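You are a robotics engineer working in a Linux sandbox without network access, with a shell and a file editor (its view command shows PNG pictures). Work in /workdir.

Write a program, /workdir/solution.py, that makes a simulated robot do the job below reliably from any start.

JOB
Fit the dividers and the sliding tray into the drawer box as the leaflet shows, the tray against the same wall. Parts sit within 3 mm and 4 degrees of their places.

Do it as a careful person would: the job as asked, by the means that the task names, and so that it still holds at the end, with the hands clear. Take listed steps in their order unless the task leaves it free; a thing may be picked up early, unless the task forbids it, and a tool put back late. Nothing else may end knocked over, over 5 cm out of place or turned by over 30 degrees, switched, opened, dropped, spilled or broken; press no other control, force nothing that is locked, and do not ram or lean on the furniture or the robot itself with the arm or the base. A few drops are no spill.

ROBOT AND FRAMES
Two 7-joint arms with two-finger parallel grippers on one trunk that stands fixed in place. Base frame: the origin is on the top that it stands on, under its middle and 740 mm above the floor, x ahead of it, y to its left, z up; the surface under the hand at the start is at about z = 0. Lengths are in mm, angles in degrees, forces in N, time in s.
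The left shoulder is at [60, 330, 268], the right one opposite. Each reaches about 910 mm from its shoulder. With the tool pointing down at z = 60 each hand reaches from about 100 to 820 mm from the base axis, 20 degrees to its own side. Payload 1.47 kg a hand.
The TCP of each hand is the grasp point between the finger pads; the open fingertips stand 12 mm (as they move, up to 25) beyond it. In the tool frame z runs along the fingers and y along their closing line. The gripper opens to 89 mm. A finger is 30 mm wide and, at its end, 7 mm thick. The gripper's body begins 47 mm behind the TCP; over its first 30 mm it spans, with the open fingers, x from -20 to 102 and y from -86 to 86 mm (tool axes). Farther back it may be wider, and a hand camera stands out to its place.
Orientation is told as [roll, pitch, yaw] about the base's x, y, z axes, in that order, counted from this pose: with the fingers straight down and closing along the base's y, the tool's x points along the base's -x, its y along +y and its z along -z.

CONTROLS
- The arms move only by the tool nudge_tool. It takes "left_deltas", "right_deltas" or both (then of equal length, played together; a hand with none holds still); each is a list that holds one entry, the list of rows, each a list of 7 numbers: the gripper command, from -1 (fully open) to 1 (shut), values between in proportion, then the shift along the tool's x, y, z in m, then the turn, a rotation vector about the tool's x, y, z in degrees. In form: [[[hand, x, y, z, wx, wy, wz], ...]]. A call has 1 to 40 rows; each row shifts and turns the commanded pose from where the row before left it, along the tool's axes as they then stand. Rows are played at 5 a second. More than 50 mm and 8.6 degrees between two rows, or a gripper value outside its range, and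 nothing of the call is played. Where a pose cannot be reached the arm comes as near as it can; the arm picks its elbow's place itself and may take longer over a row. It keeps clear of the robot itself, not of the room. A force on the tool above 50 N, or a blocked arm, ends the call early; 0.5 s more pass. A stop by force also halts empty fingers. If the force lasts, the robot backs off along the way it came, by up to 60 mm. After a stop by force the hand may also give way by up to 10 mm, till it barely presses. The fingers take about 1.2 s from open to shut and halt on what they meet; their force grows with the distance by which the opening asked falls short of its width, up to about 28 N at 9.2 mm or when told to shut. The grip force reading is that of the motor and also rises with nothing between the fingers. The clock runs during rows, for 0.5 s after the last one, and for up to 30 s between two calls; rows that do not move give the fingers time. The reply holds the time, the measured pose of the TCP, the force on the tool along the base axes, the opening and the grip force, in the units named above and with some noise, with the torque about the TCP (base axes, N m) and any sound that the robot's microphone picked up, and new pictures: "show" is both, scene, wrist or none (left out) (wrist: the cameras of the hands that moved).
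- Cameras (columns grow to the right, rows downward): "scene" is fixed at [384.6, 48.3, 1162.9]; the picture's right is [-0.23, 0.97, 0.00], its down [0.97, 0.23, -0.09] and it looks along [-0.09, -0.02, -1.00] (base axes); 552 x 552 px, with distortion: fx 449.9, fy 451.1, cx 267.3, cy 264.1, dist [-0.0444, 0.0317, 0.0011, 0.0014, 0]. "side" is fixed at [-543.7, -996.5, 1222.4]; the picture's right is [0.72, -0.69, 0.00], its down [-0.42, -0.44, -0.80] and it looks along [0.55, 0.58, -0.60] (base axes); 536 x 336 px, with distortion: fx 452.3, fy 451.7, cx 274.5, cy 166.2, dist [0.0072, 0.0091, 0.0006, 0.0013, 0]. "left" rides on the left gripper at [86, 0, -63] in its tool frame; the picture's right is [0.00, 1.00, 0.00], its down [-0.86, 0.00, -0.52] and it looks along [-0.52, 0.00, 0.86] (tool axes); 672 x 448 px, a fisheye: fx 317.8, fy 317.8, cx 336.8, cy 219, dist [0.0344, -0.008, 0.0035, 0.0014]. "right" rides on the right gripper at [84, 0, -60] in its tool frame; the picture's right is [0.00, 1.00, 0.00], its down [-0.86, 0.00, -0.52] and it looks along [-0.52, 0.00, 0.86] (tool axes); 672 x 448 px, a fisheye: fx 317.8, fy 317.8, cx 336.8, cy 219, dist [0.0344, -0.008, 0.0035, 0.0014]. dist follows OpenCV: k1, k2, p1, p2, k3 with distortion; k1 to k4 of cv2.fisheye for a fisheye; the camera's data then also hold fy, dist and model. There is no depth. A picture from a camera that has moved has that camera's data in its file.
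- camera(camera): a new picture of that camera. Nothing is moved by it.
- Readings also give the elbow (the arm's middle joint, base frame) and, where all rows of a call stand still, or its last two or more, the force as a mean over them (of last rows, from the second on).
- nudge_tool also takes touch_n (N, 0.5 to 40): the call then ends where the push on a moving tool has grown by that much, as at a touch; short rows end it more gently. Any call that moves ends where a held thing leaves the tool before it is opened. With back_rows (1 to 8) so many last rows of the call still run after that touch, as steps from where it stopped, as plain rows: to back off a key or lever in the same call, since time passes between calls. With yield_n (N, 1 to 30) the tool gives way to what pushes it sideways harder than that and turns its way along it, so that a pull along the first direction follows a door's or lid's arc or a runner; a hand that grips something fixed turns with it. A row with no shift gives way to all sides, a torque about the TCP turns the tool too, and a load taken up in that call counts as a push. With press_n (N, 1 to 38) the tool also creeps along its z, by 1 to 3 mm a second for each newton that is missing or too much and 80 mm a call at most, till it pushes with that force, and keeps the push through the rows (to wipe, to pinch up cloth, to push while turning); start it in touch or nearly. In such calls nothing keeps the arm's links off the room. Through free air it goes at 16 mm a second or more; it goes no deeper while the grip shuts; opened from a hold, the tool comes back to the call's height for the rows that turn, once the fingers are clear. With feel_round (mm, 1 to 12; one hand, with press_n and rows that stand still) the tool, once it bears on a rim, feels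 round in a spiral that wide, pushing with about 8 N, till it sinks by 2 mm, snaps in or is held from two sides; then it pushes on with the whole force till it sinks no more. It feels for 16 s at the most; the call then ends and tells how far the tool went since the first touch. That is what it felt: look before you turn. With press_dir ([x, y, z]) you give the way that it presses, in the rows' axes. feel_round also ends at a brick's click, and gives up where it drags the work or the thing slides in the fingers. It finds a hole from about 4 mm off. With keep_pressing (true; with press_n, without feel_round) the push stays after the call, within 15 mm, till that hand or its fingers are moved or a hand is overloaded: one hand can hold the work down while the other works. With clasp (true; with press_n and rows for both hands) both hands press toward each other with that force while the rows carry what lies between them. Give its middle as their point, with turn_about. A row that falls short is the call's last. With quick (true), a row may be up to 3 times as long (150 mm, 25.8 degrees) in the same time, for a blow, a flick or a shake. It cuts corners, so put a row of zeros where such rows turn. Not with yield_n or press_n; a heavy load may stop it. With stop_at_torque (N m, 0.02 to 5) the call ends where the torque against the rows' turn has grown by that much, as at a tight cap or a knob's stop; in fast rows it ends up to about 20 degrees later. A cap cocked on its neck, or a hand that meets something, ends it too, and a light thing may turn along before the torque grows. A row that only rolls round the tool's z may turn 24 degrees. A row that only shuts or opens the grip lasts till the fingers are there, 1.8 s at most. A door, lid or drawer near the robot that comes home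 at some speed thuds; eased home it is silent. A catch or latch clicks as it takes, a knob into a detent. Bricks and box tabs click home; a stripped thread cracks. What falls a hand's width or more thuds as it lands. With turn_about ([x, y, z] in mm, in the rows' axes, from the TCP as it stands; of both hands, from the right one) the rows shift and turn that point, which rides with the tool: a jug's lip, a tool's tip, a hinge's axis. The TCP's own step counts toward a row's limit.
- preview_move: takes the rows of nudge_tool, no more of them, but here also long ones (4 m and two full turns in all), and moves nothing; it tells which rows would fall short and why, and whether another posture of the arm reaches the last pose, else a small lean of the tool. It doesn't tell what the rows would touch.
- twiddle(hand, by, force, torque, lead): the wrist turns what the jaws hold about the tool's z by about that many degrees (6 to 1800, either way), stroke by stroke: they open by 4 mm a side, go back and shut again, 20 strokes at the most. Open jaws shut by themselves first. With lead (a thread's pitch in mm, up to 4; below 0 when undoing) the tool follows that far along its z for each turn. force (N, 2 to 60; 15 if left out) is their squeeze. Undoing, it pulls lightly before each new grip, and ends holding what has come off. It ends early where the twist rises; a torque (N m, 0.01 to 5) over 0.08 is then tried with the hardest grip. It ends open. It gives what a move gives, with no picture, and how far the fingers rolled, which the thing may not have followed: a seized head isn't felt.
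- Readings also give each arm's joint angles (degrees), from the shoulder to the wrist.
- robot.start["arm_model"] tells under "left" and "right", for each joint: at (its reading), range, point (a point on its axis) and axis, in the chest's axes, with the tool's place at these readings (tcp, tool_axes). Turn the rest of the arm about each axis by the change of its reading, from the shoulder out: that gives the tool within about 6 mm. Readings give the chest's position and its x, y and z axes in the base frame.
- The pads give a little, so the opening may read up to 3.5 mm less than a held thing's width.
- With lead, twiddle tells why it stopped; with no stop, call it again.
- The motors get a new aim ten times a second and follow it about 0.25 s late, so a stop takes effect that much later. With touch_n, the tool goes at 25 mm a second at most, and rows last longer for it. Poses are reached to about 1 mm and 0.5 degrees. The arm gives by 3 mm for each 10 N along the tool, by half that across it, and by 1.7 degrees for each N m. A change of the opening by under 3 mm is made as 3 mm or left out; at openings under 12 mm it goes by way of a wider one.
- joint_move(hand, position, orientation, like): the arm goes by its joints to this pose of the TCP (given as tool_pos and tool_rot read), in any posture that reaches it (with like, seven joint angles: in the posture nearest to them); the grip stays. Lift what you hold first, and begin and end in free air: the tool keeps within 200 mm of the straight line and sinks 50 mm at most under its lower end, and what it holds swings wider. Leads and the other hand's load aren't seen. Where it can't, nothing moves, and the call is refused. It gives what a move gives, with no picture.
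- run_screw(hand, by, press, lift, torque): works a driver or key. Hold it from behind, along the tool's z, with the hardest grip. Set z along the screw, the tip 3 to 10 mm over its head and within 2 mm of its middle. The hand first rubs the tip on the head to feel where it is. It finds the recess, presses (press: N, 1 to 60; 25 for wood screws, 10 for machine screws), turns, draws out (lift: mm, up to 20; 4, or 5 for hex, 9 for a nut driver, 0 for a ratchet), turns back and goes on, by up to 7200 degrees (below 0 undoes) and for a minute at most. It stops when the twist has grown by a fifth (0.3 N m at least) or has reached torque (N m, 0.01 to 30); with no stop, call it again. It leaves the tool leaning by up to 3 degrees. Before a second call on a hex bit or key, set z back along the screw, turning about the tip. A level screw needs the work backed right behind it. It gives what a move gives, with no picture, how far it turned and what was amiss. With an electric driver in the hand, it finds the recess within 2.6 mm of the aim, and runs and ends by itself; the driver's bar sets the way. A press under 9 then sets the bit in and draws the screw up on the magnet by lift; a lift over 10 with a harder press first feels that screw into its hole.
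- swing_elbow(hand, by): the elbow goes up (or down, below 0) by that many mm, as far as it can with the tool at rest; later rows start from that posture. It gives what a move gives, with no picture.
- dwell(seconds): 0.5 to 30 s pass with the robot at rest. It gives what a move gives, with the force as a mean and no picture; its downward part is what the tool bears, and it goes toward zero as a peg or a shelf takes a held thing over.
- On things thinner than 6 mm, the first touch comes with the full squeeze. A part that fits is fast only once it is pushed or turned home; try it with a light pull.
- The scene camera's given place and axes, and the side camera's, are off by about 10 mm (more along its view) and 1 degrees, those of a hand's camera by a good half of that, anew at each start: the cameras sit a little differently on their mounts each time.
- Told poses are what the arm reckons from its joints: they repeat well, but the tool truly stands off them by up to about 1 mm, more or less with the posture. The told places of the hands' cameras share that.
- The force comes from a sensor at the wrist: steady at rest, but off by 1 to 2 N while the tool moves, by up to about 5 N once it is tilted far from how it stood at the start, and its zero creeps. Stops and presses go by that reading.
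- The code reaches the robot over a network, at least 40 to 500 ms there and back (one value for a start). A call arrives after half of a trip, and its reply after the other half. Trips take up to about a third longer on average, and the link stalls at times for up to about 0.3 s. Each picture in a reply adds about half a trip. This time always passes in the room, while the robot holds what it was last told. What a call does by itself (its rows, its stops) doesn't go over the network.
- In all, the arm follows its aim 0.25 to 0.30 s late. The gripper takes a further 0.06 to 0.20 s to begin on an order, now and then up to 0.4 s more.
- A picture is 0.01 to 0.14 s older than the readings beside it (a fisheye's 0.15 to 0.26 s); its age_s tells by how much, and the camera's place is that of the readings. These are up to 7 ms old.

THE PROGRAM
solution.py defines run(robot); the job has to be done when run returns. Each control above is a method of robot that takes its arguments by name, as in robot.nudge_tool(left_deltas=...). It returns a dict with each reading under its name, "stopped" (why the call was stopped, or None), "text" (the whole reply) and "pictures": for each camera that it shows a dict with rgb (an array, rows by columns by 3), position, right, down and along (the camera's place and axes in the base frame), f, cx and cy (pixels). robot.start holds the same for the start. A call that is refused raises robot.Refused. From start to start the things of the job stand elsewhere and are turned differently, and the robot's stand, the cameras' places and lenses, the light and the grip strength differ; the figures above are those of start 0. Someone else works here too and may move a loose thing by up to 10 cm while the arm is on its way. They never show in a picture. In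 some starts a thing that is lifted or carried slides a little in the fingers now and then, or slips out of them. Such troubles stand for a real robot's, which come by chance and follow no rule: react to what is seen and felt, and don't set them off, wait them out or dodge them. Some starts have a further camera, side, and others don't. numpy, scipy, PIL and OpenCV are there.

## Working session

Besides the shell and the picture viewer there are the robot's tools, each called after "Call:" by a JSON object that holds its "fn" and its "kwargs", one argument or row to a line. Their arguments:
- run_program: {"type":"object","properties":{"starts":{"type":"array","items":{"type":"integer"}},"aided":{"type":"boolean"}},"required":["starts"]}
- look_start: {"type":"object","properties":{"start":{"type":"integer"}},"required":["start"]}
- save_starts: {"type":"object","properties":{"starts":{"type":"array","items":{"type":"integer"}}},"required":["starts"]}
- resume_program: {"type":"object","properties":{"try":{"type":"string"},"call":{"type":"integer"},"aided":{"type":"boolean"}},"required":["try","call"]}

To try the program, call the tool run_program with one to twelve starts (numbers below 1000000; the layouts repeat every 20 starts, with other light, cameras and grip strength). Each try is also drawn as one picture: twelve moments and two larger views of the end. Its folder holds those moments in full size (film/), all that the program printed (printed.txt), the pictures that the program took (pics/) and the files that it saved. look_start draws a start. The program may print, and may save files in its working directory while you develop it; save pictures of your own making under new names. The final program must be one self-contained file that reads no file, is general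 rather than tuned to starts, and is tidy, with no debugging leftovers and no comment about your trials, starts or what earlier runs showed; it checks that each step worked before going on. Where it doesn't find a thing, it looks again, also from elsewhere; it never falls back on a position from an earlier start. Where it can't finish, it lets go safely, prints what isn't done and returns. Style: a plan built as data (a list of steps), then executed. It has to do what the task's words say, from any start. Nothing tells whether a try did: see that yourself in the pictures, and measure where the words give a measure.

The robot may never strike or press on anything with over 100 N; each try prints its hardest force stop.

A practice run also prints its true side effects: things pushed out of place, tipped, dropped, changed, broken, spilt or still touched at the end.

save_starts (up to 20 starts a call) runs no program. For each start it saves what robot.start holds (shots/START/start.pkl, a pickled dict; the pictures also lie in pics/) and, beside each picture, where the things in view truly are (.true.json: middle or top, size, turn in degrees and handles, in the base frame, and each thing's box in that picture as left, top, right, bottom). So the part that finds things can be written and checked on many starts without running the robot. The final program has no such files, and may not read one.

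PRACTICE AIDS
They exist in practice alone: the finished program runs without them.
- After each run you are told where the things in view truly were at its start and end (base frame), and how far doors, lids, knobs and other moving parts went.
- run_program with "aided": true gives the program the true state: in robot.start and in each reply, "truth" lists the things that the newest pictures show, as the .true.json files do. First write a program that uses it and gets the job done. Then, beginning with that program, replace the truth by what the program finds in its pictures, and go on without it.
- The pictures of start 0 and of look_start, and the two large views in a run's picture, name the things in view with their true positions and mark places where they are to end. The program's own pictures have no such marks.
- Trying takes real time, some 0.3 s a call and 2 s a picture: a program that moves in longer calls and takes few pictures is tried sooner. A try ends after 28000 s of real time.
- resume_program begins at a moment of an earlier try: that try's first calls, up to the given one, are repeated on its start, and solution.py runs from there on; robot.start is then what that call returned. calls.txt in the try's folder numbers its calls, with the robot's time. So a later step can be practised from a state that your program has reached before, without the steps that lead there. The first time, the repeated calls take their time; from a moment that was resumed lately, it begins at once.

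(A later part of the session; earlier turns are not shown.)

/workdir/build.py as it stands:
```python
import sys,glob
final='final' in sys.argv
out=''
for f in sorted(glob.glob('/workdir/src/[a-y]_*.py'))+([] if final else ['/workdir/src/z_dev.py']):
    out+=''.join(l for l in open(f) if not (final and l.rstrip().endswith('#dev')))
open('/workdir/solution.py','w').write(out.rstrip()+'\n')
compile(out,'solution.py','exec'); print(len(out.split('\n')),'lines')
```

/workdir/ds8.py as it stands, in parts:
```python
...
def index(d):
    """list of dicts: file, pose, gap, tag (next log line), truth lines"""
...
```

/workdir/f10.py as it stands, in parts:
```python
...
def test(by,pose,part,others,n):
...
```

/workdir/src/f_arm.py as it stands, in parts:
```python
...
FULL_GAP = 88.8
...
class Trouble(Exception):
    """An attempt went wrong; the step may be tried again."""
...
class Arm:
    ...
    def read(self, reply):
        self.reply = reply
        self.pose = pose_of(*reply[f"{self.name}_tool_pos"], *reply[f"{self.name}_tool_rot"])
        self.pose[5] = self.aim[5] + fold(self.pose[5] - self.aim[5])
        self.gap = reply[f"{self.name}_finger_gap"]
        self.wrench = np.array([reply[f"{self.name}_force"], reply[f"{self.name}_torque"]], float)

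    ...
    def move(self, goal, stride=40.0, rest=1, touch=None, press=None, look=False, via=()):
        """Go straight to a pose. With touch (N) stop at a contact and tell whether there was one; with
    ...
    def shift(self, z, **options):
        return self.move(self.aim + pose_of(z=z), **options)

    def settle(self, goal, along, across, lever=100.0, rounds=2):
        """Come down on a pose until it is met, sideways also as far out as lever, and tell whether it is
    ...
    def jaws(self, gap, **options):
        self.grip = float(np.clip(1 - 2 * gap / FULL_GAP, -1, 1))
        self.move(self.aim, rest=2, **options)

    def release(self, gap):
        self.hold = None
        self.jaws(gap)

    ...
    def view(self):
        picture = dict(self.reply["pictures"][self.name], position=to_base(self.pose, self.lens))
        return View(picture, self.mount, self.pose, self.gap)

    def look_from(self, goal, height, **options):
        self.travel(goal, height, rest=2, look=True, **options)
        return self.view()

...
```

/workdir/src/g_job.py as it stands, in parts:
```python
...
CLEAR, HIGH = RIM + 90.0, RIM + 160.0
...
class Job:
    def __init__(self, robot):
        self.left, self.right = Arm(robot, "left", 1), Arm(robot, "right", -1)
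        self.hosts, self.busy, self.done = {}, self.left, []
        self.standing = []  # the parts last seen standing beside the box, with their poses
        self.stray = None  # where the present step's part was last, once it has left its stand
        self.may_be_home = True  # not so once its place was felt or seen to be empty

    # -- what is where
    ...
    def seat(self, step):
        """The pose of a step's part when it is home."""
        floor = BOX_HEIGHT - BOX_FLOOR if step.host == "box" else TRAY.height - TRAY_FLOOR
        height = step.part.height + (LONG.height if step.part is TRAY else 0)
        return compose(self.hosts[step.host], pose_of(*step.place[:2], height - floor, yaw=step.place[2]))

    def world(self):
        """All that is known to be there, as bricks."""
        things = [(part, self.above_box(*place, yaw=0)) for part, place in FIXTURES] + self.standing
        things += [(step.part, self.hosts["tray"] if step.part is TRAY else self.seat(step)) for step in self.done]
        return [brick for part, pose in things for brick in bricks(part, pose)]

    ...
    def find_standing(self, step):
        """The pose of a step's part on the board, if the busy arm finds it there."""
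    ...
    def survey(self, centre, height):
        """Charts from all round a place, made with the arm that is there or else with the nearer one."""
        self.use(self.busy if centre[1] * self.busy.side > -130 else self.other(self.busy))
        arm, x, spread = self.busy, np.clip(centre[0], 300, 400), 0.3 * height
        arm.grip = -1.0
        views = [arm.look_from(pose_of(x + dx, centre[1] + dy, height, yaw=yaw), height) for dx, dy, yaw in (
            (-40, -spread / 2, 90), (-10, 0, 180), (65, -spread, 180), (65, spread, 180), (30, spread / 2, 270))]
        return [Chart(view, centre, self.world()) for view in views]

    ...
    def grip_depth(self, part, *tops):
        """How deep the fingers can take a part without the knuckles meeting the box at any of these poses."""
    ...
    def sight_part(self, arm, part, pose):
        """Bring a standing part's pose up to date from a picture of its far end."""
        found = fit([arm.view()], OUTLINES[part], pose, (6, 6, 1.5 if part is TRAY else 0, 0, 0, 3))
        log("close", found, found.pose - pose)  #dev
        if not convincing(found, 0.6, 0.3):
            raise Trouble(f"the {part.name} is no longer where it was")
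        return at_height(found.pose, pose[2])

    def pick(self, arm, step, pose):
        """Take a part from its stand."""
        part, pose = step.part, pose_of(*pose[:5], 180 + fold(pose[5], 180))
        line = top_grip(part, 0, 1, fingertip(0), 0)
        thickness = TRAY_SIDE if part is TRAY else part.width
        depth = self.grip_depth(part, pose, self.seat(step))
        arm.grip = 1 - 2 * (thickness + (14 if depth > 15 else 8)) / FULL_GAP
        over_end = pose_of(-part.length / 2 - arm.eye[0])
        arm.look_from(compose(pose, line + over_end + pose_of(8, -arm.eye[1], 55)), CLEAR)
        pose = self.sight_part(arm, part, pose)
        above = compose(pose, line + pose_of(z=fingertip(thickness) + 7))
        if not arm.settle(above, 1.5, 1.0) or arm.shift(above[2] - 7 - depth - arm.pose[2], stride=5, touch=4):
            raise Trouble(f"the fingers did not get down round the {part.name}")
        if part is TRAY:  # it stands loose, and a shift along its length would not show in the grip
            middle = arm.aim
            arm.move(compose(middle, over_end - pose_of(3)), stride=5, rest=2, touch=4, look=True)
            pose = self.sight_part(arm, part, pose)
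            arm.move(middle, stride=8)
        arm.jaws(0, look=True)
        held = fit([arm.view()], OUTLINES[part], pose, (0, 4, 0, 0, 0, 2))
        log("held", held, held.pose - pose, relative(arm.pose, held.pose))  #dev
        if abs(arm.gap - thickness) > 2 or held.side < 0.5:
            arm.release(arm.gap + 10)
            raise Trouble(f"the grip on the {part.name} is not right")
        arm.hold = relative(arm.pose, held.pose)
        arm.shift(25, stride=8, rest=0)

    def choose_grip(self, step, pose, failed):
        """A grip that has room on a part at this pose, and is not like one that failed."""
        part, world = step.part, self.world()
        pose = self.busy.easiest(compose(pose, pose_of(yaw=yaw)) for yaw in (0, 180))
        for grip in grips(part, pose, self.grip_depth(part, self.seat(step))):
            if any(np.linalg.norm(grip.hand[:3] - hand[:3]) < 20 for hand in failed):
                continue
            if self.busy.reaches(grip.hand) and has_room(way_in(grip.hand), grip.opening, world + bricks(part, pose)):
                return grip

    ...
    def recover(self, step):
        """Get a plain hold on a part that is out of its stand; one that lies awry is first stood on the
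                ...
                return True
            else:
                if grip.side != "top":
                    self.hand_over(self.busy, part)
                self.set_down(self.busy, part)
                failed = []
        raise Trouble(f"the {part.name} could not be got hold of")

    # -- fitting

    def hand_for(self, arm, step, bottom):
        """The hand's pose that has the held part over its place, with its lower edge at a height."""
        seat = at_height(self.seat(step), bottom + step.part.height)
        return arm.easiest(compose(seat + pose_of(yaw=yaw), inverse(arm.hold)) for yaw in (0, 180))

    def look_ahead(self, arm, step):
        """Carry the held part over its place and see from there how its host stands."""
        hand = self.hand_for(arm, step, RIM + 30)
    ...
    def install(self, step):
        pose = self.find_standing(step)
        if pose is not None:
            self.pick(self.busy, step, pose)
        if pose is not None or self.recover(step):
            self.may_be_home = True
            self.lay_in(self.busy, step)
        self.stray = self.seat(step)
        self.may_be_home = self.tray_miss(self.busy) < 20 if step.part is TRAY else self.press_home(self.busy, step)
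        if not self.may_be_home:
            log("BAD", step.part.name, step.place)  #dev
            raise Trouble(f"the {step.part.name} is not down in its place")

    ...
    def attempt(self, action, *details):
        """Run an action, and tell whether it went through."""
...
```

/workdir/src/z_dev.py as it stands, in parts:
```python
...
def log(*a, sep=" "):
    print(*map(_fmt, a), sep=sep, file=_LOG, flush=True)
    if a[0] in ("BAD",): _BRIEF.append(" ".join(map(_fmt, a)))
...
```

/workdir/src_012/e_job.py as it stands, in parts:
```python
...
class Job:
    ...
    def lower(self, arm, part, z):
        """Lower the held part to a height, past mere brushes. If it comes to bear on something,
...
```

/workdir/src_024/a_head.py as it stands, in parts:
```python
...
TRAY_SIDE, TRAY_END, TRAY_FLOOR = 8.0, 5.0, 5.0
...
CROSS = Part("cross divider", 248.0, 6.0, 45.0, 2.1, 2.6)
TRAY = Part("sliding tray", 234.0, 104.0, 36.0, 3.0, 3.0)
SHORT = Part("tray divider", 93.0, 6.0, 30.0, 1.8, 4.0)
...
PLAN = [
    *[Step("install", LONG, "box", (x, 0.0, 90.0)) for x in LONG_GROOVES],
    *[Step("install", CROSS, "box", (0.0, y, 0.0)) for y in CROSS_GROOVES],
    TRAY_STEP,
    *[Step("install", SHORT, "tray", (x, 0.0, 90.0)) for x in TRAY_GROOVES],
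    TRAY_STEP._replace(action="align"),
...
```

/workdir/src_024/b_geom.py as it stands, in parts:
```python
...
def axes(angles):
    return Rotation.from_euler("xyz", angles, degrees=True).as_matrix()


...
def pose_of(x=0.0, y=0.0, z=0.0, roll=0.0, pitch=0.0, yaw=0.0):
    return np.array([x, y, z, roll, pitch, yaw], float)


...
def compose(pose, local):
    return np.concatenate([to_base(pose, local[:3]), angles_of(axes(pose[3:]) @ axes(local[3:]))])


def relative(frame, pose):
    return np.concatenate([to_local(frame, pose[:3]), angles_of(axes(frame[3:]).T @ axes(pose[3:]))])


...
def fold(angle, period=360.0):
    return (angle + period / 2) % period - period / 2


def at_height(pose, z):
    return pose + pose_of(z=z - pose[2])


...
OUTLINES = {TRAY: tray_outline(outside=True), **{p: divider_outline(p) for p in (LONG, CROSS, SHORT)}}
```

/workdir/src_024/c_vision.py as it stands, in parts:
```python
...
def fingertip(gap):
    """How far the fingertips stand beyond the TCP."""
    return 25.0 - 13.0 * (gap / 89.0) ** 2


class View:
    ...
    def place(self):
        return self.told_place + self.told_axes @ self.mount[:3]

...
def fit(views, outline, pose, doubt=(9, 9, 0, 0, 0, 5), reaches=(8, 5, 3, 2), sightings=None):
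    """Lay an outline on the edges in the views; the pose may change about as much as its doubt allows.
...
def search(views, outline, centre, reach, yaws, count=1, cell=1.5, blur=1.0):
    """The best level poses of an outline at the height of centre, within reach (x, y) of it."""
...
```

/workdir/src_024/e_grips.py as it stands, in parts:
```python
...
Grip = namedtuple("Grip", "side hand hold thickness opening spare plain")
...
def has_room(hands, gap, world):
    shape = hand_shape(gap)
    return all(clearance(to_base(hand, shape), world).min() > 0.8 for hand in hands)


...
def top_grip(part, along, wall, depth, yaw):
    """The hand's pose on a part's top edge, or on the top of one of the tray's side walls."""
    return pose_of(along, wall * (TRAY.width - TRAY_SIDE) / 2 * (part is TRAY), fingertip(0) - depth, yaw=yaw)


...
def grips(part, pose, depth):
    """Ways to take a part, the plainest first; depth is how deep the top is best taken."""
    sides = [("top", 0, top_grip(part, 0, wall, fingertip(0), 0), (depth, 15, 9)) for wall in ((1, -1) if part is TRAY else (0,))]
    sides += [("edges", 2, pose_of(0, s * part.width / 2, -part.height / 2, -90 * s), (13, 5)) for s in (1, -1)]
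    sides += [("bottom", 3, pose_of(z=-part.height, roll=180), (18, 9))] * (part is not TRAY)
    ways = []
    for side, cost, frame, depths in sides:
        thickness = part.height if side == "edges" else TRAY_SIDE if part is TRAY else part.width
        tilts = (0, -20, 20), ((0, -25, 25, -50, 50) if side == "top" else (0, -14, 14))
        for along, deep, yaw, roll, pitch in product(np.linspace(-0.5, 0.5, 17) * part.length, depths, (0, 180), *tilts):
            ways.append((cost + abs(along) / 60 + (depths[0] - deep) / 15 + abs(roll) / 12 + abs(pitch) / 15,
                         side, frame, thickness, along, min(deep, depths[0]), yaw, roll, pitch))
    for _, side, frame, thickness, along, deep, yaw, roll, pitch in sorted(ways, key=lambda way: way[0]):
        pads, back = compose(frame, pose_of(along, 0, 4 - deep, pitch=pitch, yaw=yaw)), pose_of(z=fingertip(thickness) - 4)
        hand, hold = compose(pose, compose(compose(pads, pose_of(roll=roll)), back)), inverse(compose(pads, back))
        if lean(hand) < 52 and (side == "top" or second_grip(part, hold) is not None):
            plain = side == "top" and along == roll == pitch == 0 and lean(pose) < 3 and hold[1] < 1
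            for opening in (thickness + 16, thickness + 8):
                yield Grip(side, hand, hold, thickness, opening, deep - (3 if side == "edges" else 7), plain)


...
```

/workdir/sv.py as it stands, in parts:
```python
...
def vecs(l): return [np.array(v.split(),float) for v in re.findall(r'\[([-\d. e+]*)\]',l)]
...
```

View /workdir/runs/026_start215/film.png

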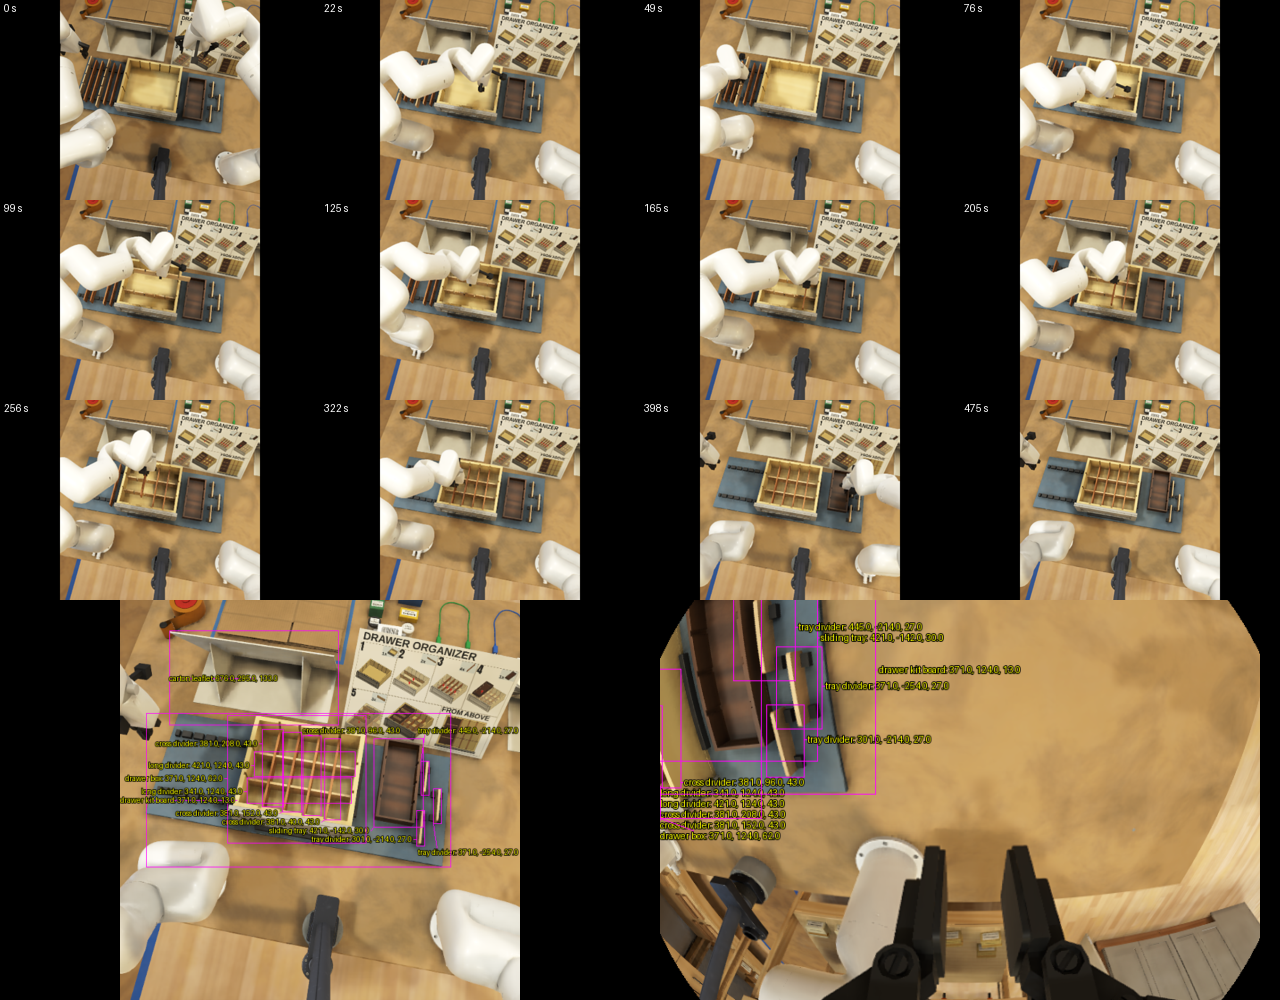

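```bash
cd /workdir && awk '/=== step 5/,/=== step 6/' runs/026_start216/log.txt | grep "^LOOSE\|^DRAG\|^TROUBLE\|^taken\|^grip G\|^handed" | sed 's/hold=.*//' | cut -c1-200 | head -50; echo ...;  awk '/=== step 5/,/=== step 6/' runs/026_start216/log.txt | grep "^LOOSE\|^DRAG\|^TROUBLE\|^taken\|^grip G\|^handed" | sed 's/hold=.*//' | cut -c1-200 | tail -22
```

```text
TROUBLE the part slipped out of the fingers
LOOSE 0.77 [ 380.64  234.32   28.59   91.15    0.01 -179.69] lean 91.15
DRAG [380.77 211.88  57.49   0.     0.   -89.69] (array([-0.08, 14.  ,  0.  ,  0.  ,  0.  ,  0.  ]), array([-0.08, 14.  ,  0.  ,  0.  ,  0.  ,  0.  ]))
LOOSE 0.83 [ 382.47  247.82   28.79   90.28    0.17 -179.81] lean 90.28
DRAG [382.54 225.34  57.01   0.     0.   -89.81] (array([-0.05, 14.  ,  0.  ,  0.  ,  0.  ,  0.  ]), array([-0.05, 14.  ,  0.  ,  0.  ,  0.  ,  0.  ]))
LOOSE 0.85 [383.26 261.55  29.37 -89.63  -0.16   0.23] lean 89.63
grip Grip(side='edges', hand=array([ 383.28,  244.98,   47.87,   19.63,    0.16, -179.77]), 
taken edges [-1.14  1.04  6.24  0.87  0.37 -0.27] 21.60
LOOSE 0.81 [384.42 246.03  28.94  90.31   0.1  178.83] lean 90.31
DRAG [383.95 223.55  57.18   0.     0.   -91.17] (array([ 0.28, 14.  ,  0.  ,  0.  ,  0.  ,  0.  ]), array([ 0.28, 14.  ,  0.  ,  0.  ,  0.  ,  0.  ]))
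LOOSE 0.84 [386.01 260.43  28.55  90.44  -0.02 179.4 ] lean 90.44
grip Grip(side='edges', hand=array([385.85, 244.12,  47.29,  20.44,  -0.02, 179.4 ]), 
taken edges [-2.04  1.8   7.13  0.96  0.18 -0.17] 21.20
LOOSE 0.82 [386.79 245.18  28.74  91.49   0.12 178.58] lean 91.49
DRAG [386.23 222.77  57.91   0.     0.   -91.42] (array([ 0.35, 14.  ,  0.  ,  0.  ,  0.  ,  0.  ]), array([ 0.35, 14.  ,  0.  ,  0.  ,  0.  ,  0.  ]))
LOOSE 0.85 [388.97 258.45  28.74  89.91   0.01 178.45] lean 89.91
grip Grip(side='edges', hand=array([388.52, 241.97,  47.33,  19.91,   0.01, 178.45]), 
TROUBLE the left hand was stopped
LOOSE 0.81 [390.79 240.72  28.35  90.79  -0.11 176.6 ] lean 90.79
DRAG [389.46 218.3   56.98   0.     0.   -93.4 ] (array([ 0.83, 13.98,  0.  ,  0.  ,  0.  ,  0.  ]), array([ 0.83, 13.98,  0.  ,  0.  ,  0.  ,  0.  ]))
LOOSE 0.83 [392.8  254.38  29.11 -89.38  -0.16  -3.45] lean 89.38
grip Grip(side='edges', hand=array([391.75, 237.76,  47.54,  19.38,   0.16, 176.55]), 
taken edges [-2.13  1.58  6.81  0.82  0.11 -0.41] 21.60
LOOSE 0.81 [393.54 240.35  28.67  90.28   0.01 174.96] lean 90.28
DRAG [391.56 217.95  56.89   0.     0.   -95.04] (array([ 1.23, 13.95,  0.  ,  0.  ,  0.  ,  0.  ]), array([ 1.23, 13.95,  0.  ,  0.  ,  0.  ,  0.  ]))
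LOOSE 0.82 [396.36 252.82  29.14 -90.07  -0.16  -5.03] lean 90.07
grip Grip(side='edges', hand=array([394.87, 236.45,  47.77,  20.07,   0.16, 174.97]), 
taken edges [-1.47  1.08  5.8   0.73  0.15 -0.02] 21.60
LOOSE 0.80 [395.5  240.21  28.94 -89.77   0.03  -5.13] lean 89.77
DRAG [393.49 217.79  56.94   0.     0.   -95.13] (array([ 1.25, 13.94,  0.  ,  0.  ,  0.  ,  0.  ]), array([ 1.25, 13.94,  0.  ,  0.  ,  0.  ,  0.  ]))
LOOSE 0.82 [398.01 252.81  29.07  90.64   0.14 174.5 ] lean 90.64
grip Grip(side='edges', hand=array([396.4 , 236.64,  47.86,  20.64,   0.14, 174.5 ]), 
taken edges [-1.82  1.09  5.82  0.46  0.05 -0.02] 21.60
LOOSE 0.80 [397.94 240.08  28.61  90.09  -0.05 174.75] lean 90.09
DRAG [395.89 217.68  56.68   0.     0.   -95.25] (array([ 1.28, 13.94,  0.  ,  0.  ,  0.  ,  0.  ]), array([ 1.28, 13.94,  0.  ,  0.  ,  0.  ,  0.  ]))
LOOSE 0.83 [399.78 253.22  29.13 -89.93  -0.16  -3.91] lean 89.93
grip Grip(side='edges', hand=array([398.6 , 236.79,  47.72,  19.93,   0.16, 176.09]), 
taken edges [-1.73  2.14  5.69  0.57  0.12 -0.35] 21.60
LOOSE 0.81 [399.53 240.1   28.69 -90.24   0.11  -4.75] lean 90.24
DRAG [397.68 217.69  56.88   0.     0.   -94.75] (array([ 1.16, 13.95,  0.  ,  0.  ,  0.  ,  0.  ]), array([ 1.16, 13.95,  0.  ,  0.  ,  0.  ,  0.  ]))
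LOOSE 0.80 [401.75 252.24  28.7   89.9    0.   175.77] lean 89.90
grip Grip(side='edges', hand=array([400.53, 235.8 ,  47.29,  19.9 ,   0.  , 175.77]), 
taken edges [-1.83  1.72  6.62  0.8  -0.12 -0.03] 21.20
TROUBLE the cross divider could not be got hold of
LOOSE 0.79 [401.7  238.45  28.17  90.79  -0.21 175.6 ] lean 90.79
DRAG [399.99 216.06  56.79   0.     0.   -94.4 ] (array([ 1.07, 13.96,  0.  ,  0.  ,  0.  ,  0.  ]), array([ 1.07, 13.96,  0.  ,  0.  ,  0.  ,  0.  ]))
LOOSE 0.83 [404.17 251.84  29.16  89.38  -0.04 175.43] lean 89.38
grip Grip(side='edges', hand=array([387.41, 236.47,  47.6 ,  19.38,  -0.04, 175.43]), 
taken edges [-1.5   0.74  5.58  0.62  0.15  0.02] 22.00
LOOSE 0.78 [403.04 237.56  28.74  90.38   0.04 176.72] lean 90.38
...
DRAG [415.83 219.73  54.32   0.     0.   -98.37] (array([ 2.04, 13.85,  0.  ,  0.  ,  0.  ,  0.  ]), array([ 2.04, 13.85,  0.  ,  0.  ,  0.  ,  0.  ]))
LOOSE 0.81 [422.31 255.21  26.16 -89.18  -4.93  -8.41] lean 89.18
grip Grip(side='edges', hand=array([433.58, 236.64,  45.8 ,  19.18,   4.93, 171.59]), 
LOOSE 0.79 [422.47 255.17  26.68  89.07   5.01 171.61] lean 89.07
grip Grip(side='edges', hand=array([295.27, 250.88,  35.09,  -0.93,   5.01, 171.61]), 
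LOOSE 0.78 [422.37 255.13  26.51 -88.8   -5.05  -8.34] lean 88.80
DRAG [418.88 232.84  54.5    0.     0.   -98.34] (array([ 2.03, 13.85,  0.  ,  0.  ,  0.  ,  0.  ]), array([ 2.03, 13.85,  0.  ,  0.  ,  0.  ,  0.  ]))
LOOSE 0.79 [425.5  267.17  26.5   89.05   4.98 168.05] lean 89.05
grip Grip(side='edges', hand=array([389.63, 251.57,  35.07,  -0.95,   4.98, 168.05]), 
taken edges [ 0.22  0.54  3.38 -0.05  0.02  0.05] 44.80
handed [-0.26 -0.15 -0.02 -0.3   0.35  0.07] False 5.90
LOOSE 0.72 [ 357.38 -467.04   45.36    0.85    0.67 -179.7 ] lean 1.08
grip Grip(side='top', hand=array([ 357.29, -466.94,   52.3 ,    0.85,    0.67, -179.7 ]), 
taken top [ 0.39 -0.13  0.61  0.05  0.03  0.  ] 5.90
TROUBLE the part slipped out of the fingers
LOOSE 0.70 [ 357.55 -467.62   44.92    0.8     0.03 -179.32] lean 0.80
grip Grip(side='top', hand=array([ 357.55, -467.53,   51.86,    0.8 ,    0.03, -179.32]), 
taken top [ 0.04 -0.22  0.95  0.1   0.07  0.02] 5.90
TROUBLE the part slipped out of the fingers
LOOSE 0.68 [ 362.88 -406.59   44.38    0.77    0.54 -179.37] lean 0.94
grip Grip(side='top', hand=array([ 362.81, -406.5 ,   51.32,    0.77,    0.54, -179.37]), 
taken top [-0.09 -0.4   0.38  0.03  0.07  0.07] 5.90
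```

View /workdir/runs/026_start216/film.png

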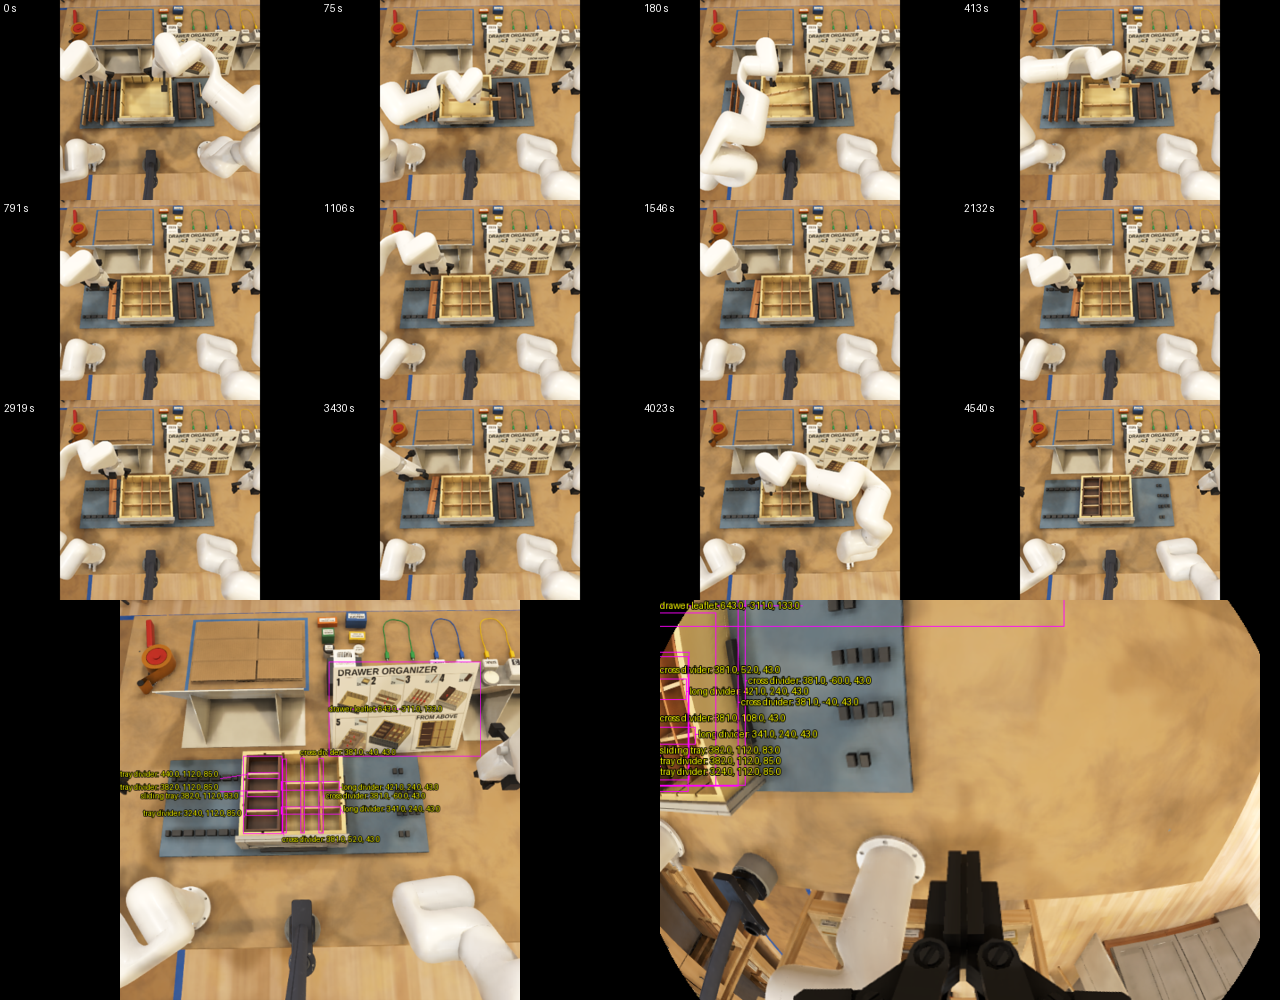

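```bash
cd /workdir && cat > h7.py <<'E'
from sv import *
import collections
C=collections.defaultdict(list)
for d in sorted(glob.glob('runs/0*_start*')):
    try: L=open(d+'/log.txt').read().replace(',\n',', ').split('\n')
    except: continue
    pose=None
    for i,l in enumerate(L):
        if l.startswith('=== step'): step=int(l.split()[2])
        if l.startswith('LOOSE') and vecs(l): pose=vecs(l)[0]
        if l.startswith("grip Grip(side=") and pose is not None and len(pose)==6:
            side=l.split("'")[1]
            hand,hold=[np.array(x.replace(',',' ').split(),float) for x in re.findall(r'array\(\[(.*?)\]',l)[:2]]
            th=float(re.search(r'thickness=([\d.]+)',l).group(1))
            rel=axes(hand[3:]).T@axes(pose[3:])
            n=rel[:,2] if side=='edges' else rel[:,1]
            roll=round(np.degrees(np.arcsin(abs(n[2])))/10)*10
            res='-'
            for m in L[i+1:i+16]:
                if m.startswith('taken'):
                    g=float(m.split()[-1]); res='+' if abs(g-th+1)<3 else 'x'
                    res+='%.0f'%vecs(m)[0][2]
                    break
                if m.lower().startswith('loose'): break
            C[side,roll,PLAN[step].part.name].append(d[-3:]+res)
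for k in sorted(C): print(k,' '.join(C[k]))
E
python3 h7.py
```

```text
('edges', 0, 'cross divider') 157+-1 204+-0 216- 216+3
('edges', 0, 'tray divider') 164+1 167+0 171+0 171+1 173+2
('edges', 20, 'cross divider') 216x6 216x7 216- 216x7 216x6 216x6 216x6 216x7 216x6 216x5 216x6 216x6 216x7 216x7 216x7 216x5 216- 216- 216x5 216-
('top', 0, 'cross divider') 157+1 157+-1 157+-1 204+1 216+1 216+1 216+0 217+-0
('top', 0, 'long divider') 208+-0 208+0 208+-1 208+0 208+-0 208+1 208+1 208+1 208+-1 216+0 216+-1 216+-0
('top', 0, 'sliding tray') 164+1 164+0 165+-1 165+-0 166+-0 166+0 167+-1 168+1 168+1 169+-1 169+0 171+1 171+-0 172+0 172+-1 173+1 173+-1 211+1
('top', 0, 'tray divider') 166+1 166+-1 167+0 168+1 168+0 171+1 171+-1 173+-0 173+0 173+-1
```

```bash
cd /workdir && cp -r src src_026 && python3 - <<'E'
def sub(f,a,b):
    s=open(f).read(); assert s.count(a)==1,(f,a,s.count(a)); open(f,'w').write(s.replace(a,b))
sub('src/e_grips.py','''        tilts = (0, -20, 20), ((0, -25, 25, -50, 50) if side == "top" else (0, -14, 14))
        for along, deep, yaw, roll, pitch in product(np.linspace(-0.5, 0.5, 17) * part.length, depths, (0, 180), *tilts):
''','''        rolls = (0,) if side == "edges" else (0, -20, 20)
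        pitches = (0, -25, 25, -50, 50) if side == "top" else (0, -14, 14)
        for along, deep, yaw, roll, pitch in product(np.linspace(-0.5, 0.5, 17) * part.length, depths, (0, 180), rolls, pitches):
''')
f='src/g_job.py'
sub(f,'''        self.stray = None  # where the present step's part was last, once it has left its stand
        self.may_be_home = True  # not so once its place was felt or seen to be empty
''','''        self.stray = None  # where the present step's part was last, once a hand has gone for it
        self.may_be_home = False  # whether it was carried to its place, and that has not since been found empty
''')
sub(f,'''        arm.grip = -1.0
        views = [''','''        arm.move(at_height(arm.aim, max(arm.aim[2], height)), rest=0)
        arm.grip = -1.0
        views = [''')
sub(f,'''        """Take a part from its stand."""''','''        """Close the fingers on the middle of a part in its stand."""''')
sub(f,'''        arm.grip = 1 - 2 * (thickness + (14 if depth > 15 else 8)) / FULL_GAP
''','''        opening = thickness + (14 if depth > 15 else 8)
        arm.grip = 1 - 2 * opening / FULL_GAP
''')
sub(f,'''        if not arm.settle(above, 1.5, 1.0) or arm.shift(above[2] - 7''','''        if not has_room([above - pose_of(z=5 + depth)], opening, self.world()):
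            raise Trouble(f"there is no room at the middle of the {part.name}")
        if not arm.settle(above, 1.5, 1.0) or arm.shift(above[2] - 7''')
sub(f,'''        arm.hold = relative(arm.pose, held.pose)
        arm.shift(25, stride=8, rest=0)
''','''        arm.hold = relative(arm.pose, held.pose)
''')
sub(f,'''    # -- fitting
''','''    def fetch(self, step):
        """Get a step's part into a hand, and tell whether it is held, rather than found at its place."""
        pose = self.find_standing(step)
        if pose is not None:
            self.stray = pose
            if self.attempt(self.pick, self.busy, step, pose):
                self.busy.shift(25, stride=8, rest=0)
                return True
        return self.recover(step)

    # -- fitting
''')
sub(f,'''        pose = self.find_standing(step)
        if pose is not None:
            self.pick(self.busy, step, pose)
        if pose is not None or self.recover(step):
''','''        if self.fetch(step):
''')
sub(f,'''                self.stray = None
                return True
''','''                self.stray, self.may_be_home = None, False
                return True
''')
E
python3 build.py; cat ex/e23.py; cat f10.py | head -40; grep -n "nudge\|^[0-9]" runs/026_start215/calls.txt | head -3
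```

```text
1409 lines
ATTEMPTS = 4
def run(robot):
    job = Job(robot); job.done = PLAN[:N]; job.stray = job.left.pose.copy()
    by = BY
    job.standing = [(CROSS, pose_of(371, by + y, 57)) for y in (233, 305, 341)]
    log("=== step", N, PLAN[N])
    print(job.do(PLAN[N]))
    job.busy.park(); log_end(job)
N, BY = 2, -76
from sv import *
import time,json,pickle,sv
st=pickle.load(open('shots/0/start.pkl','rb'))
class R: start=st
def test(by,pose,part,others,n):
    j=Job(R); j.hosts['box']=pose_of(381,by,104); j.done=PLAN[:n]; j.standing=[(p,pose_of(371,by+y,57)) for p,y in others]
    j.hosts['tray']=j.seat(TRAY_STEP)
    if pose[1]<-130: j.busy=j.right
    step=PLAN[n]; t=time.time(); g=j.choose_grip(step,pose,[]); print('by',by,pose.round(),'grip',g and (g.side,g.hand),'%.1fs'%(time.time()-t))
    if g: return
    class Stop(Exception): pass
    def lg(*a): print('   ',a[1].round(),a[2][0][:2].round(),a[2][1][:2].round(),'%.1fs'%(time.time()-t)); raise Stop
    sv.log=lg
    try: j.drag(j.busy,step,pose)
    except Stop: pass
    except Trouble as e: print('   ',e,'%.1fs'%(time.time()-t))
def at(part,x,y,z,roll,yaw=0): return compose(pose_of(x,y,z,roll,0,yaw),pose_of(z=part.height/2))
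C=CROSS
by=-26
test(by,pose_of(389.5,130.5,71.5),C,[],5)
test(by,pose_of(371,130.5,71.5),C,[],5)
test(by,pose_of(371,130.5,57),C,[],5)
test(by,at(C,375,by+178,29,90),C,[],5)
test(by,at(C,381,by+116,68,90),C,[],3)
test(by,at(LONG,283,by,23,90,90),LONG,[],0)
test(by,at(SHORT,375,by-170,15,90),SHORT,[],7)
test(by,at(SHORT,375,by-124,68,90),SHORT,[],7)
test(by,at(SHORT,381,by-112,23,90,90),SHORT,[],7)
test(by,at(SHORT,381,by+88,75,90,0),SHORT,[],7)
test(by,at(SHORT,381,by+110,75,90,0),SHORT,[],7)
1:1 5.4 s nudge_tool
2:2 10.9 s nudge_tool
3:3 14.3 s nudge_tool
```

```bash
cd /workdir && cat > f11.py <<'E'
exec(open('f10.py').read().split('C=CROSS')[0])
test(24,pose_of(380.64,234.32,28.59,91.15,0.01,-179.69),CROSS,[],5)
test(24,pose_of(383.26,261.55,29.37,-89.63,-0.16,0.23),CROSS,[],5)
test(24,pose_of(383.26,274.55,29.37,-89.63,-0.16,0.23),CROSS,[],5)
for by in (-76,24,124):
  for dx,dy in ((50,-21),(-50,-21),(0,-27),(0,-14),(90,0),(-90,0),(40,25)):
    j=Job(R); j.hosts['box']=pose_of(381,by,104); j.done=PLAN[:6]; j.busy=j.right
    j.standing=[(SHORT,pose_of(x,by+y,42)) for x,y in ((301,-338),(441,-338),(371,-378))]
    pose=pose_of(371+dx,by-245+dy,48,yaw=180)
    above=compose(pose,top_grip(TRAY,0,1,fingertip(0),0)+pose_of(z=fingertip(8)+7))
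    g=j.choose_grip(PLAN[6],pose,[])
    print(by,dx,dy,has_room([above-pose_of(z=29)],22,j.world()),g and (g.hand.round(),g.hold.round(),g.opening,g.plain))
E
python3 f11.py
```

```text
by 24 [ 381.  234.   29.   91.    0. -180.] grip None 1.7s
    [381. 212.  57.   0.   0. -90.] [-0. 42.] [-0. 42.] 12.8s
by 24 [383. 262.  29. -90.  -0.   0.] grip None 1.7s
    [383. 239.  57.   0.   0. -90.] [-0. 14.] [-0. 14.] 2.1s
by 24 [383. 275.  29. -90.  -0.   0.] grip ('edges', array([ 383.32,  251.98,   40.9 ,   -0.37,    0.16, -179.77])) 0.1s
-76 50 -21 False (array([ 421., -294.,   49.,    0.,    0.,  180.]), array([ 0., 48., -1.,  0.,  0.,  0.]), 24.0, np.False_)
-76 -50 -21 False (array([ 321., -294.,   49.,    0.,    0.,  180.]), array([ 0., 48., -1.,  0.,  0.,  0.]), 24.0, np.False_)
-76 0 -27 True (array([ 371., -396.,   49.,    0.,    0.,  180.]), array([  0., -48.,  -1.,   0.,   0.,   0.]), 24.0, np.True_)
-76 0 -14 True (array([ 371., -383.,   49.,    0.,    0.,  180.]), array([  0., -48.,  -1.,   0.,   0.,   0.]), 24.0, np.True_)
-76 90 0 True (array([ 461., -369.,   49.,    0.,    0.,  180.]), array([  0., -48.,  -1.,   0.,   0.,   0.]), 24.0, np.True_)
-76 -90 0 True (array([ 281., -369.,   49.,    0.,    0.,  180.]), array([  0., -48.,  -1.,   0.,   0.,   0.]), 24.0, np.True_)
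-76 40 25 True (array([ 411., -344.,   49.,    0.,    0.,  180.]), array([  0., -48.,  -1.,   0.,   0.,   0.]), 24.0, np.True_)
24 50 -21 False (array([ 421., -194.,   49.,    0.,    0.,  180.]), array([ 0., 48., -1.,  0.,  0.,  0.]), 24.0, np.False_)
24 -50 -21 False (array([ 321., -194.,   49.,    0.,    0.,  180.]), array([ 0., 48., -1.,  0.,  0.,  0.]), 24.0, np.False_)
24 0 -27 True (array([ 371., -296.,   49.,    0.,    0.,  180.]), array([  0., -48.,  -1.,   0.,   0.,   0.]), 24.0, np.True_)
24 0 -14 True (array([ 371., -283.,   49.,    0.,    0.,  180.]), array([  0., -48.,  -1.,   0.,   0.,   0.]), 24.0, np.True_)
24 90 0 True (array([ 461., -269.,   49.,    0.,    0.,  180.]), array([  0., -48.,  -1.,   0.,   0.,   0.]), 24.0, np.True_)
24 -90 0 True (array([ 281., -269.,   49.,    0.,    0.,  180.]), array([  0., -48.,  -1.,   0.,   0.,   0.]), 24.0, np.True_)
24 40 25 True (array([ 411., -244.,   49.,    0.,    0.,  180.]), array([  0., -48.,  -1.,   0.,   0.,   0.]), 24.0, np.True_)
124 50 -21 False (array([421., -94.,  49.,   0.,   0., 180.]), array([ 0., 48., -1.,  0.,  0.,  0.]), 24.0, np.False_)
124 -50 -21 False (array([321., -94.,  49.,   0.,   0., 180.]), array([ 0., 48., -1.,  0.,  0.,  0.]), 24.0, np.False_)
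124 0 -27 True (array([ 371., -196.,   49.,    0.,    0.,  180.]), array([  0., -48.,  -1.,   0.,   0.,   0.]), 24.0, np.True_)
124 0 -14 True (array([ 371., -183.,   49.,    0.,    0.,  180.]), array([  0., -48.,  -1.,   0.,   0.,   0.]), 24.0, np.True_)
124 90 0 True (array([ 461., -169.,   49.,    0.,    0.,  180.]), array([  0., -48.,  -1.,   0.,   0.,   0.]), 24.0, np.True_)
124 -90 0 True (array([ 281., -169.,   49.,    0.,    0.,  180.]), array([  0., -48.,  -1.,   0.,   0.,   0.]), 24.0, np.True_)
124 40 25 True (array([ 411., -144.,   49.,    0.,    0.,  180.]), array([  0., -48.,  -1.,   0.,   0.,   0.]), 24.0, np.True_)
```

```bash
cd /workdir && python3 - <<'E'
f='src/g_job.py'
s=open(f).read()
a=s.index('    def pick(self'); b=s.index('    def choose_grip')
s=s[:a]+'''    def pick(self, arm, step, pose):
        """Close the fingers on the middle of a part in its stand. The tray stands loose and may be moved
        meanwhile, so its end is looked at once more when the fingers are down."""
        part, pose = step.part, pose_of(*pose[:5], 180 + fold(pose[5], 180))
        line, over_end = top_grip(part, 0, 1, fingertip(0), 0), pose_of(-part.length / 2 - arm.eye[0] - 3)
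        thickness = TRAY_SIDE if part is TRAY else part.width
        depth = self.grip_depth(part, pose, self.seat(step))
        opening = thickness + (14 if depth > 15 else 8)
        arm.grip = 1 - 2 * opening / FULL_GAP
        arm.look_from(compose(pose, line + over_end + pose_of(11, -arm.eye[1], 55)), CLEAR)
        pose = self.sight_part(arm, part, pose)
        grip = compose(pose, line + pose_of(z=fingertip(thickness) - depth))
        if not has_room([compose(grip, over_end * k + pose_of(z=2)) for k in (0, part is TRAY)], opening, self.world()):
            raise Trouble(f"there is no room at the middle of the {part.name}")
        if not arm.settle(grip + pose_of(z=depth + 7), 1.5, 1.0) or arm.shift(grip[2] - arm.pose[2], stride=5, touch=4):
            raise Trouble(f"the fingers did not get down round the {part.name}")
        if part is TRAY:
            arm.move(compose(grip, over_end), stride=5, rest=2, touch=4, look=True)
            pose = self.sight_part(arm, part, pose)
            arm.move(grip, stride=8)
        arm.jaws(0, look=True)
        held = fit([arm.view()], OUTLINES[part], pose, (0, 4, 0, 0, 0, 2))
        log("held", held, held.pose - pose, relative(arm.pose, held.pose))  #dev
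        if abs(arm.gap - thickness) > 2 or held.side < 0.5:
            arm.release(arm.gap + 10)
            raise Trouble(f"the grip on the {part.name} is not right")
        arm.hold = relative(arm.pose, held.pose)

'''+s[b:]
open(f,'w').write(s)
E
python3 build.py; for d in runs/026_start*; do awk '/=== step 6/,/=== step 7/' $d/log.txt | grep "^close\|^held" | head -3| cut -c1-150 | sed "s/^/${d: -3} /"; done
```

```text
1408 lines
212 close [ 371.28 -270.49   47.59    0.      0.    179.83] 0.90 0.89 [ 0.65 -0.4  -0.41  0.    0.    0.05]
212 close [ 371.25 -270.8    47.97    0.      0.    179.83] 0.89 0.98 [-0.02 -0.31 -0.03  0.    0.    0.  ]
212 held [ 371.25 -270.52   48.      0.      0.    179.3 ] 0.98 0.00 [ 0.    0.28  0.    0.    0.   -0.53] [  0.6  -47.57  -1.57   0.2   -0.1   -0.4 ]
213 close [ 371.4  -221.73   47.92    0.      0.    179.74] 0.91 0.84 [ 0.76 -1.2  -0.08  0.    0.    0.03]
213 close [ 371.03 -221.59   48.55    0.      0.    179.71] 0.87 1.00 [-0.37  0.14  0.55  0.    0.   -0.03]
213 held [ 371.03 -222.1    48.      0.      0.    179.19] 0.95 0.00 [ 0.   -0.51  0.    0.    0.   -0.52] [  0.64 -47.7   -1.22  -0.1   -0.1   -0.61]
214 close [ 371.33 -220.19   47.79    0.      0.    179.99] 0.92 0.94 [-0.09 -0.45 -0.21  0.    0.   -0.04]
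214 close [ 371.79 -220.28   47.72    0.      0.    180.02] 0.87 1.00 [ 0.47 -0.09 -0.28  0.    0.    0.03]
214 held [ 371.79 -220.     48.      0.      0.    180.05] 0.92 0.00 [0.   0.28 0.   0.   0.   0.03] [ -0.29 -48.4   -0.03  -0.2    0.2    0.05]
215 close [ 370.71 -125.46   49.56    0.      0.    179.83] 0.27 0.02 [-0.18 -5.14  1.56  0.    0.   -0.05]
215 close [ 421.89 -141.19   47.43    0.      0.    179.65] 0.95 0.64 [ 0.39  0.24 -0.57  0.    0.    0.04]
215 close [ 421.84 -141.17   47.29    0.      0.    179.63] 0.94 0.69 [ 0.23  0.36 -0.71  0.    0.    0.02]
216 close [ 370.55 -220.84   48.19    0.      0.    180.11] 0.89 0.90 [-0.49 -0.2   0.19  0.    0.    0.03]
216 close [ 370.74 -221.05   48.08    0.      0.    180.09] 0.86 0.95 [ 0.19 -0.21  0.08  0.    0.   -0.02]
216 held [ 370.74 -220.85   48.      0.      0.    179.89] 0.99 0.00 [ 0.   0.2  0.   0.   0.  -0.2] [  0.16 -47.95  -0.8    0.     0.    -0.11]
217 close [ 326.87 -316.27   47.76    0.      0.    180.71] 0.94 0.93 [ 0.32  0.05 -0.24  0.    0.    0.12]
217 close [ 327.08 -316.52   47.89    0.      0.    180.7 ] 0.91 1.00 [ 0.21 -0.25 -0.11  0.    0.   -0.01]
217 held [ 327.08 -316.97   48.      0.      0.    180.64] 0.96 0.00 [ 0.   -0.46  0.    0.    0.   -0.06] [ -0.28 -47.73  -1.32  -0.1    0.1    0.04]
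218 close [ 370.65 -220.7    48.04    0.      0.    180.07] 0.90 0.88 [ 0.33 -0.27  0.04  0.    0.    0.02]
218 close [ 370.71 -220.8    48.11    0.      0.    180.09] 0.91 1.00 [ 0.07 -0.1   0.11  0.    0.    0.02]
218 held [ 370.71 -221.11   48.      0.      0.    180.01] 0.97 0.00 [ 0.   -0.31  0.    0.    0.   -0.08] [  0.89 -47.99  -0.7    0.     0.     0.01]
219 close [ 371.27 -220.88   47.72    0.      0.    179.82] 0.93 0.87 [ 0.2  -0.52 -0.28  0.    0.    0.02]
219 close [ 371.4  -220.95   48.      0.      0.    179.84] 0.89 1.00 [ 0.13 -0.06  0.    0.    0.    0.02]
219 held [ 371.4  -220.98   48.      0.      0.    179.56] 0.99 0.00 [ 0.   -0.04  0.    0.    0.   -0.28] [  0.17 -47.92  -0.42  -0.1   -0.4   -0.24]
220 close [ 371.14 -120.54   47.63    0.      0.    180.21] 0.90 0.94 [ 0.23 -0.29 -0.37  0.    0.   -0.04]
220 close [ 370.74 -120.57   47.7     0.      0.    180.2 ] 0.89 1.00 [-0.4  -0.03 -0.3   0.    0.   -0.01]
220 held [ 370.74 -120.21   48.      0.      0.    180.33] 0.86 0.00 [0.   0.36 0.   0.   0.   0.13] [  1.28 -47.89  -0.23  -0.2    0.     0.23]
221 close [ 370.77 -220.63   47.93    0.      0.    180.01] 0.87 0.94 [ 0.38 -0.19 -0.07  0.    0.    0.04]
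221 close [ 370.44 -220.97   48.12    0.      0.    179.99] 0.86 1.00 [-0.33 -0.34  0.12  0.    0.   -0.02]
221 held [ 370.44 -220.6    48.      0.      0.    179.87] 0.98 0.00 [ 0.    0.36  0.    0.    0.   -0.12] [  0.36 -48.2   -0.08   0.1    0.    -0.13]
222 close [ 371.03 -170.93   47.92    0.      0.    179.87] 0.90 0.83 [ 0.13 -0.45 -0.08  0.    0.    0.02]
222 close [ 371.17 -171.06   48.15    0.      0.    179.86] 0.92 1.00 [ 0.14 -0.13  0.15  0.    0.   -0.02]
222 held [ 371.17 -170.83   48.      0.      0.    179.61] 0.96 0.00 [ 0.    0.23  0.    0.    0.   -0.25] [  0.29 -47.87  -0.92  -0.1   -0.    -0.19]
223 close [ 371.45 -320.75   47.71    0.      0.    180.03] 0.88 0.94 [ 0.12  0.25 -0.29  0.    0.    0.02]
223 close [ 371.38 -321.05   47.53    0.      0.    180.02] 0.89 1.00 [-0.07 -0.3  -0.47  0.    0.   -0.01]
223 held [ 371.38 -320.93   48.      0.      0.    180.03] 0.97 0.00 [0.   0.12 0.   0.   0.   0.01] [  0.62 -47.98  -0.42  -0.1    0.     0.03]
```

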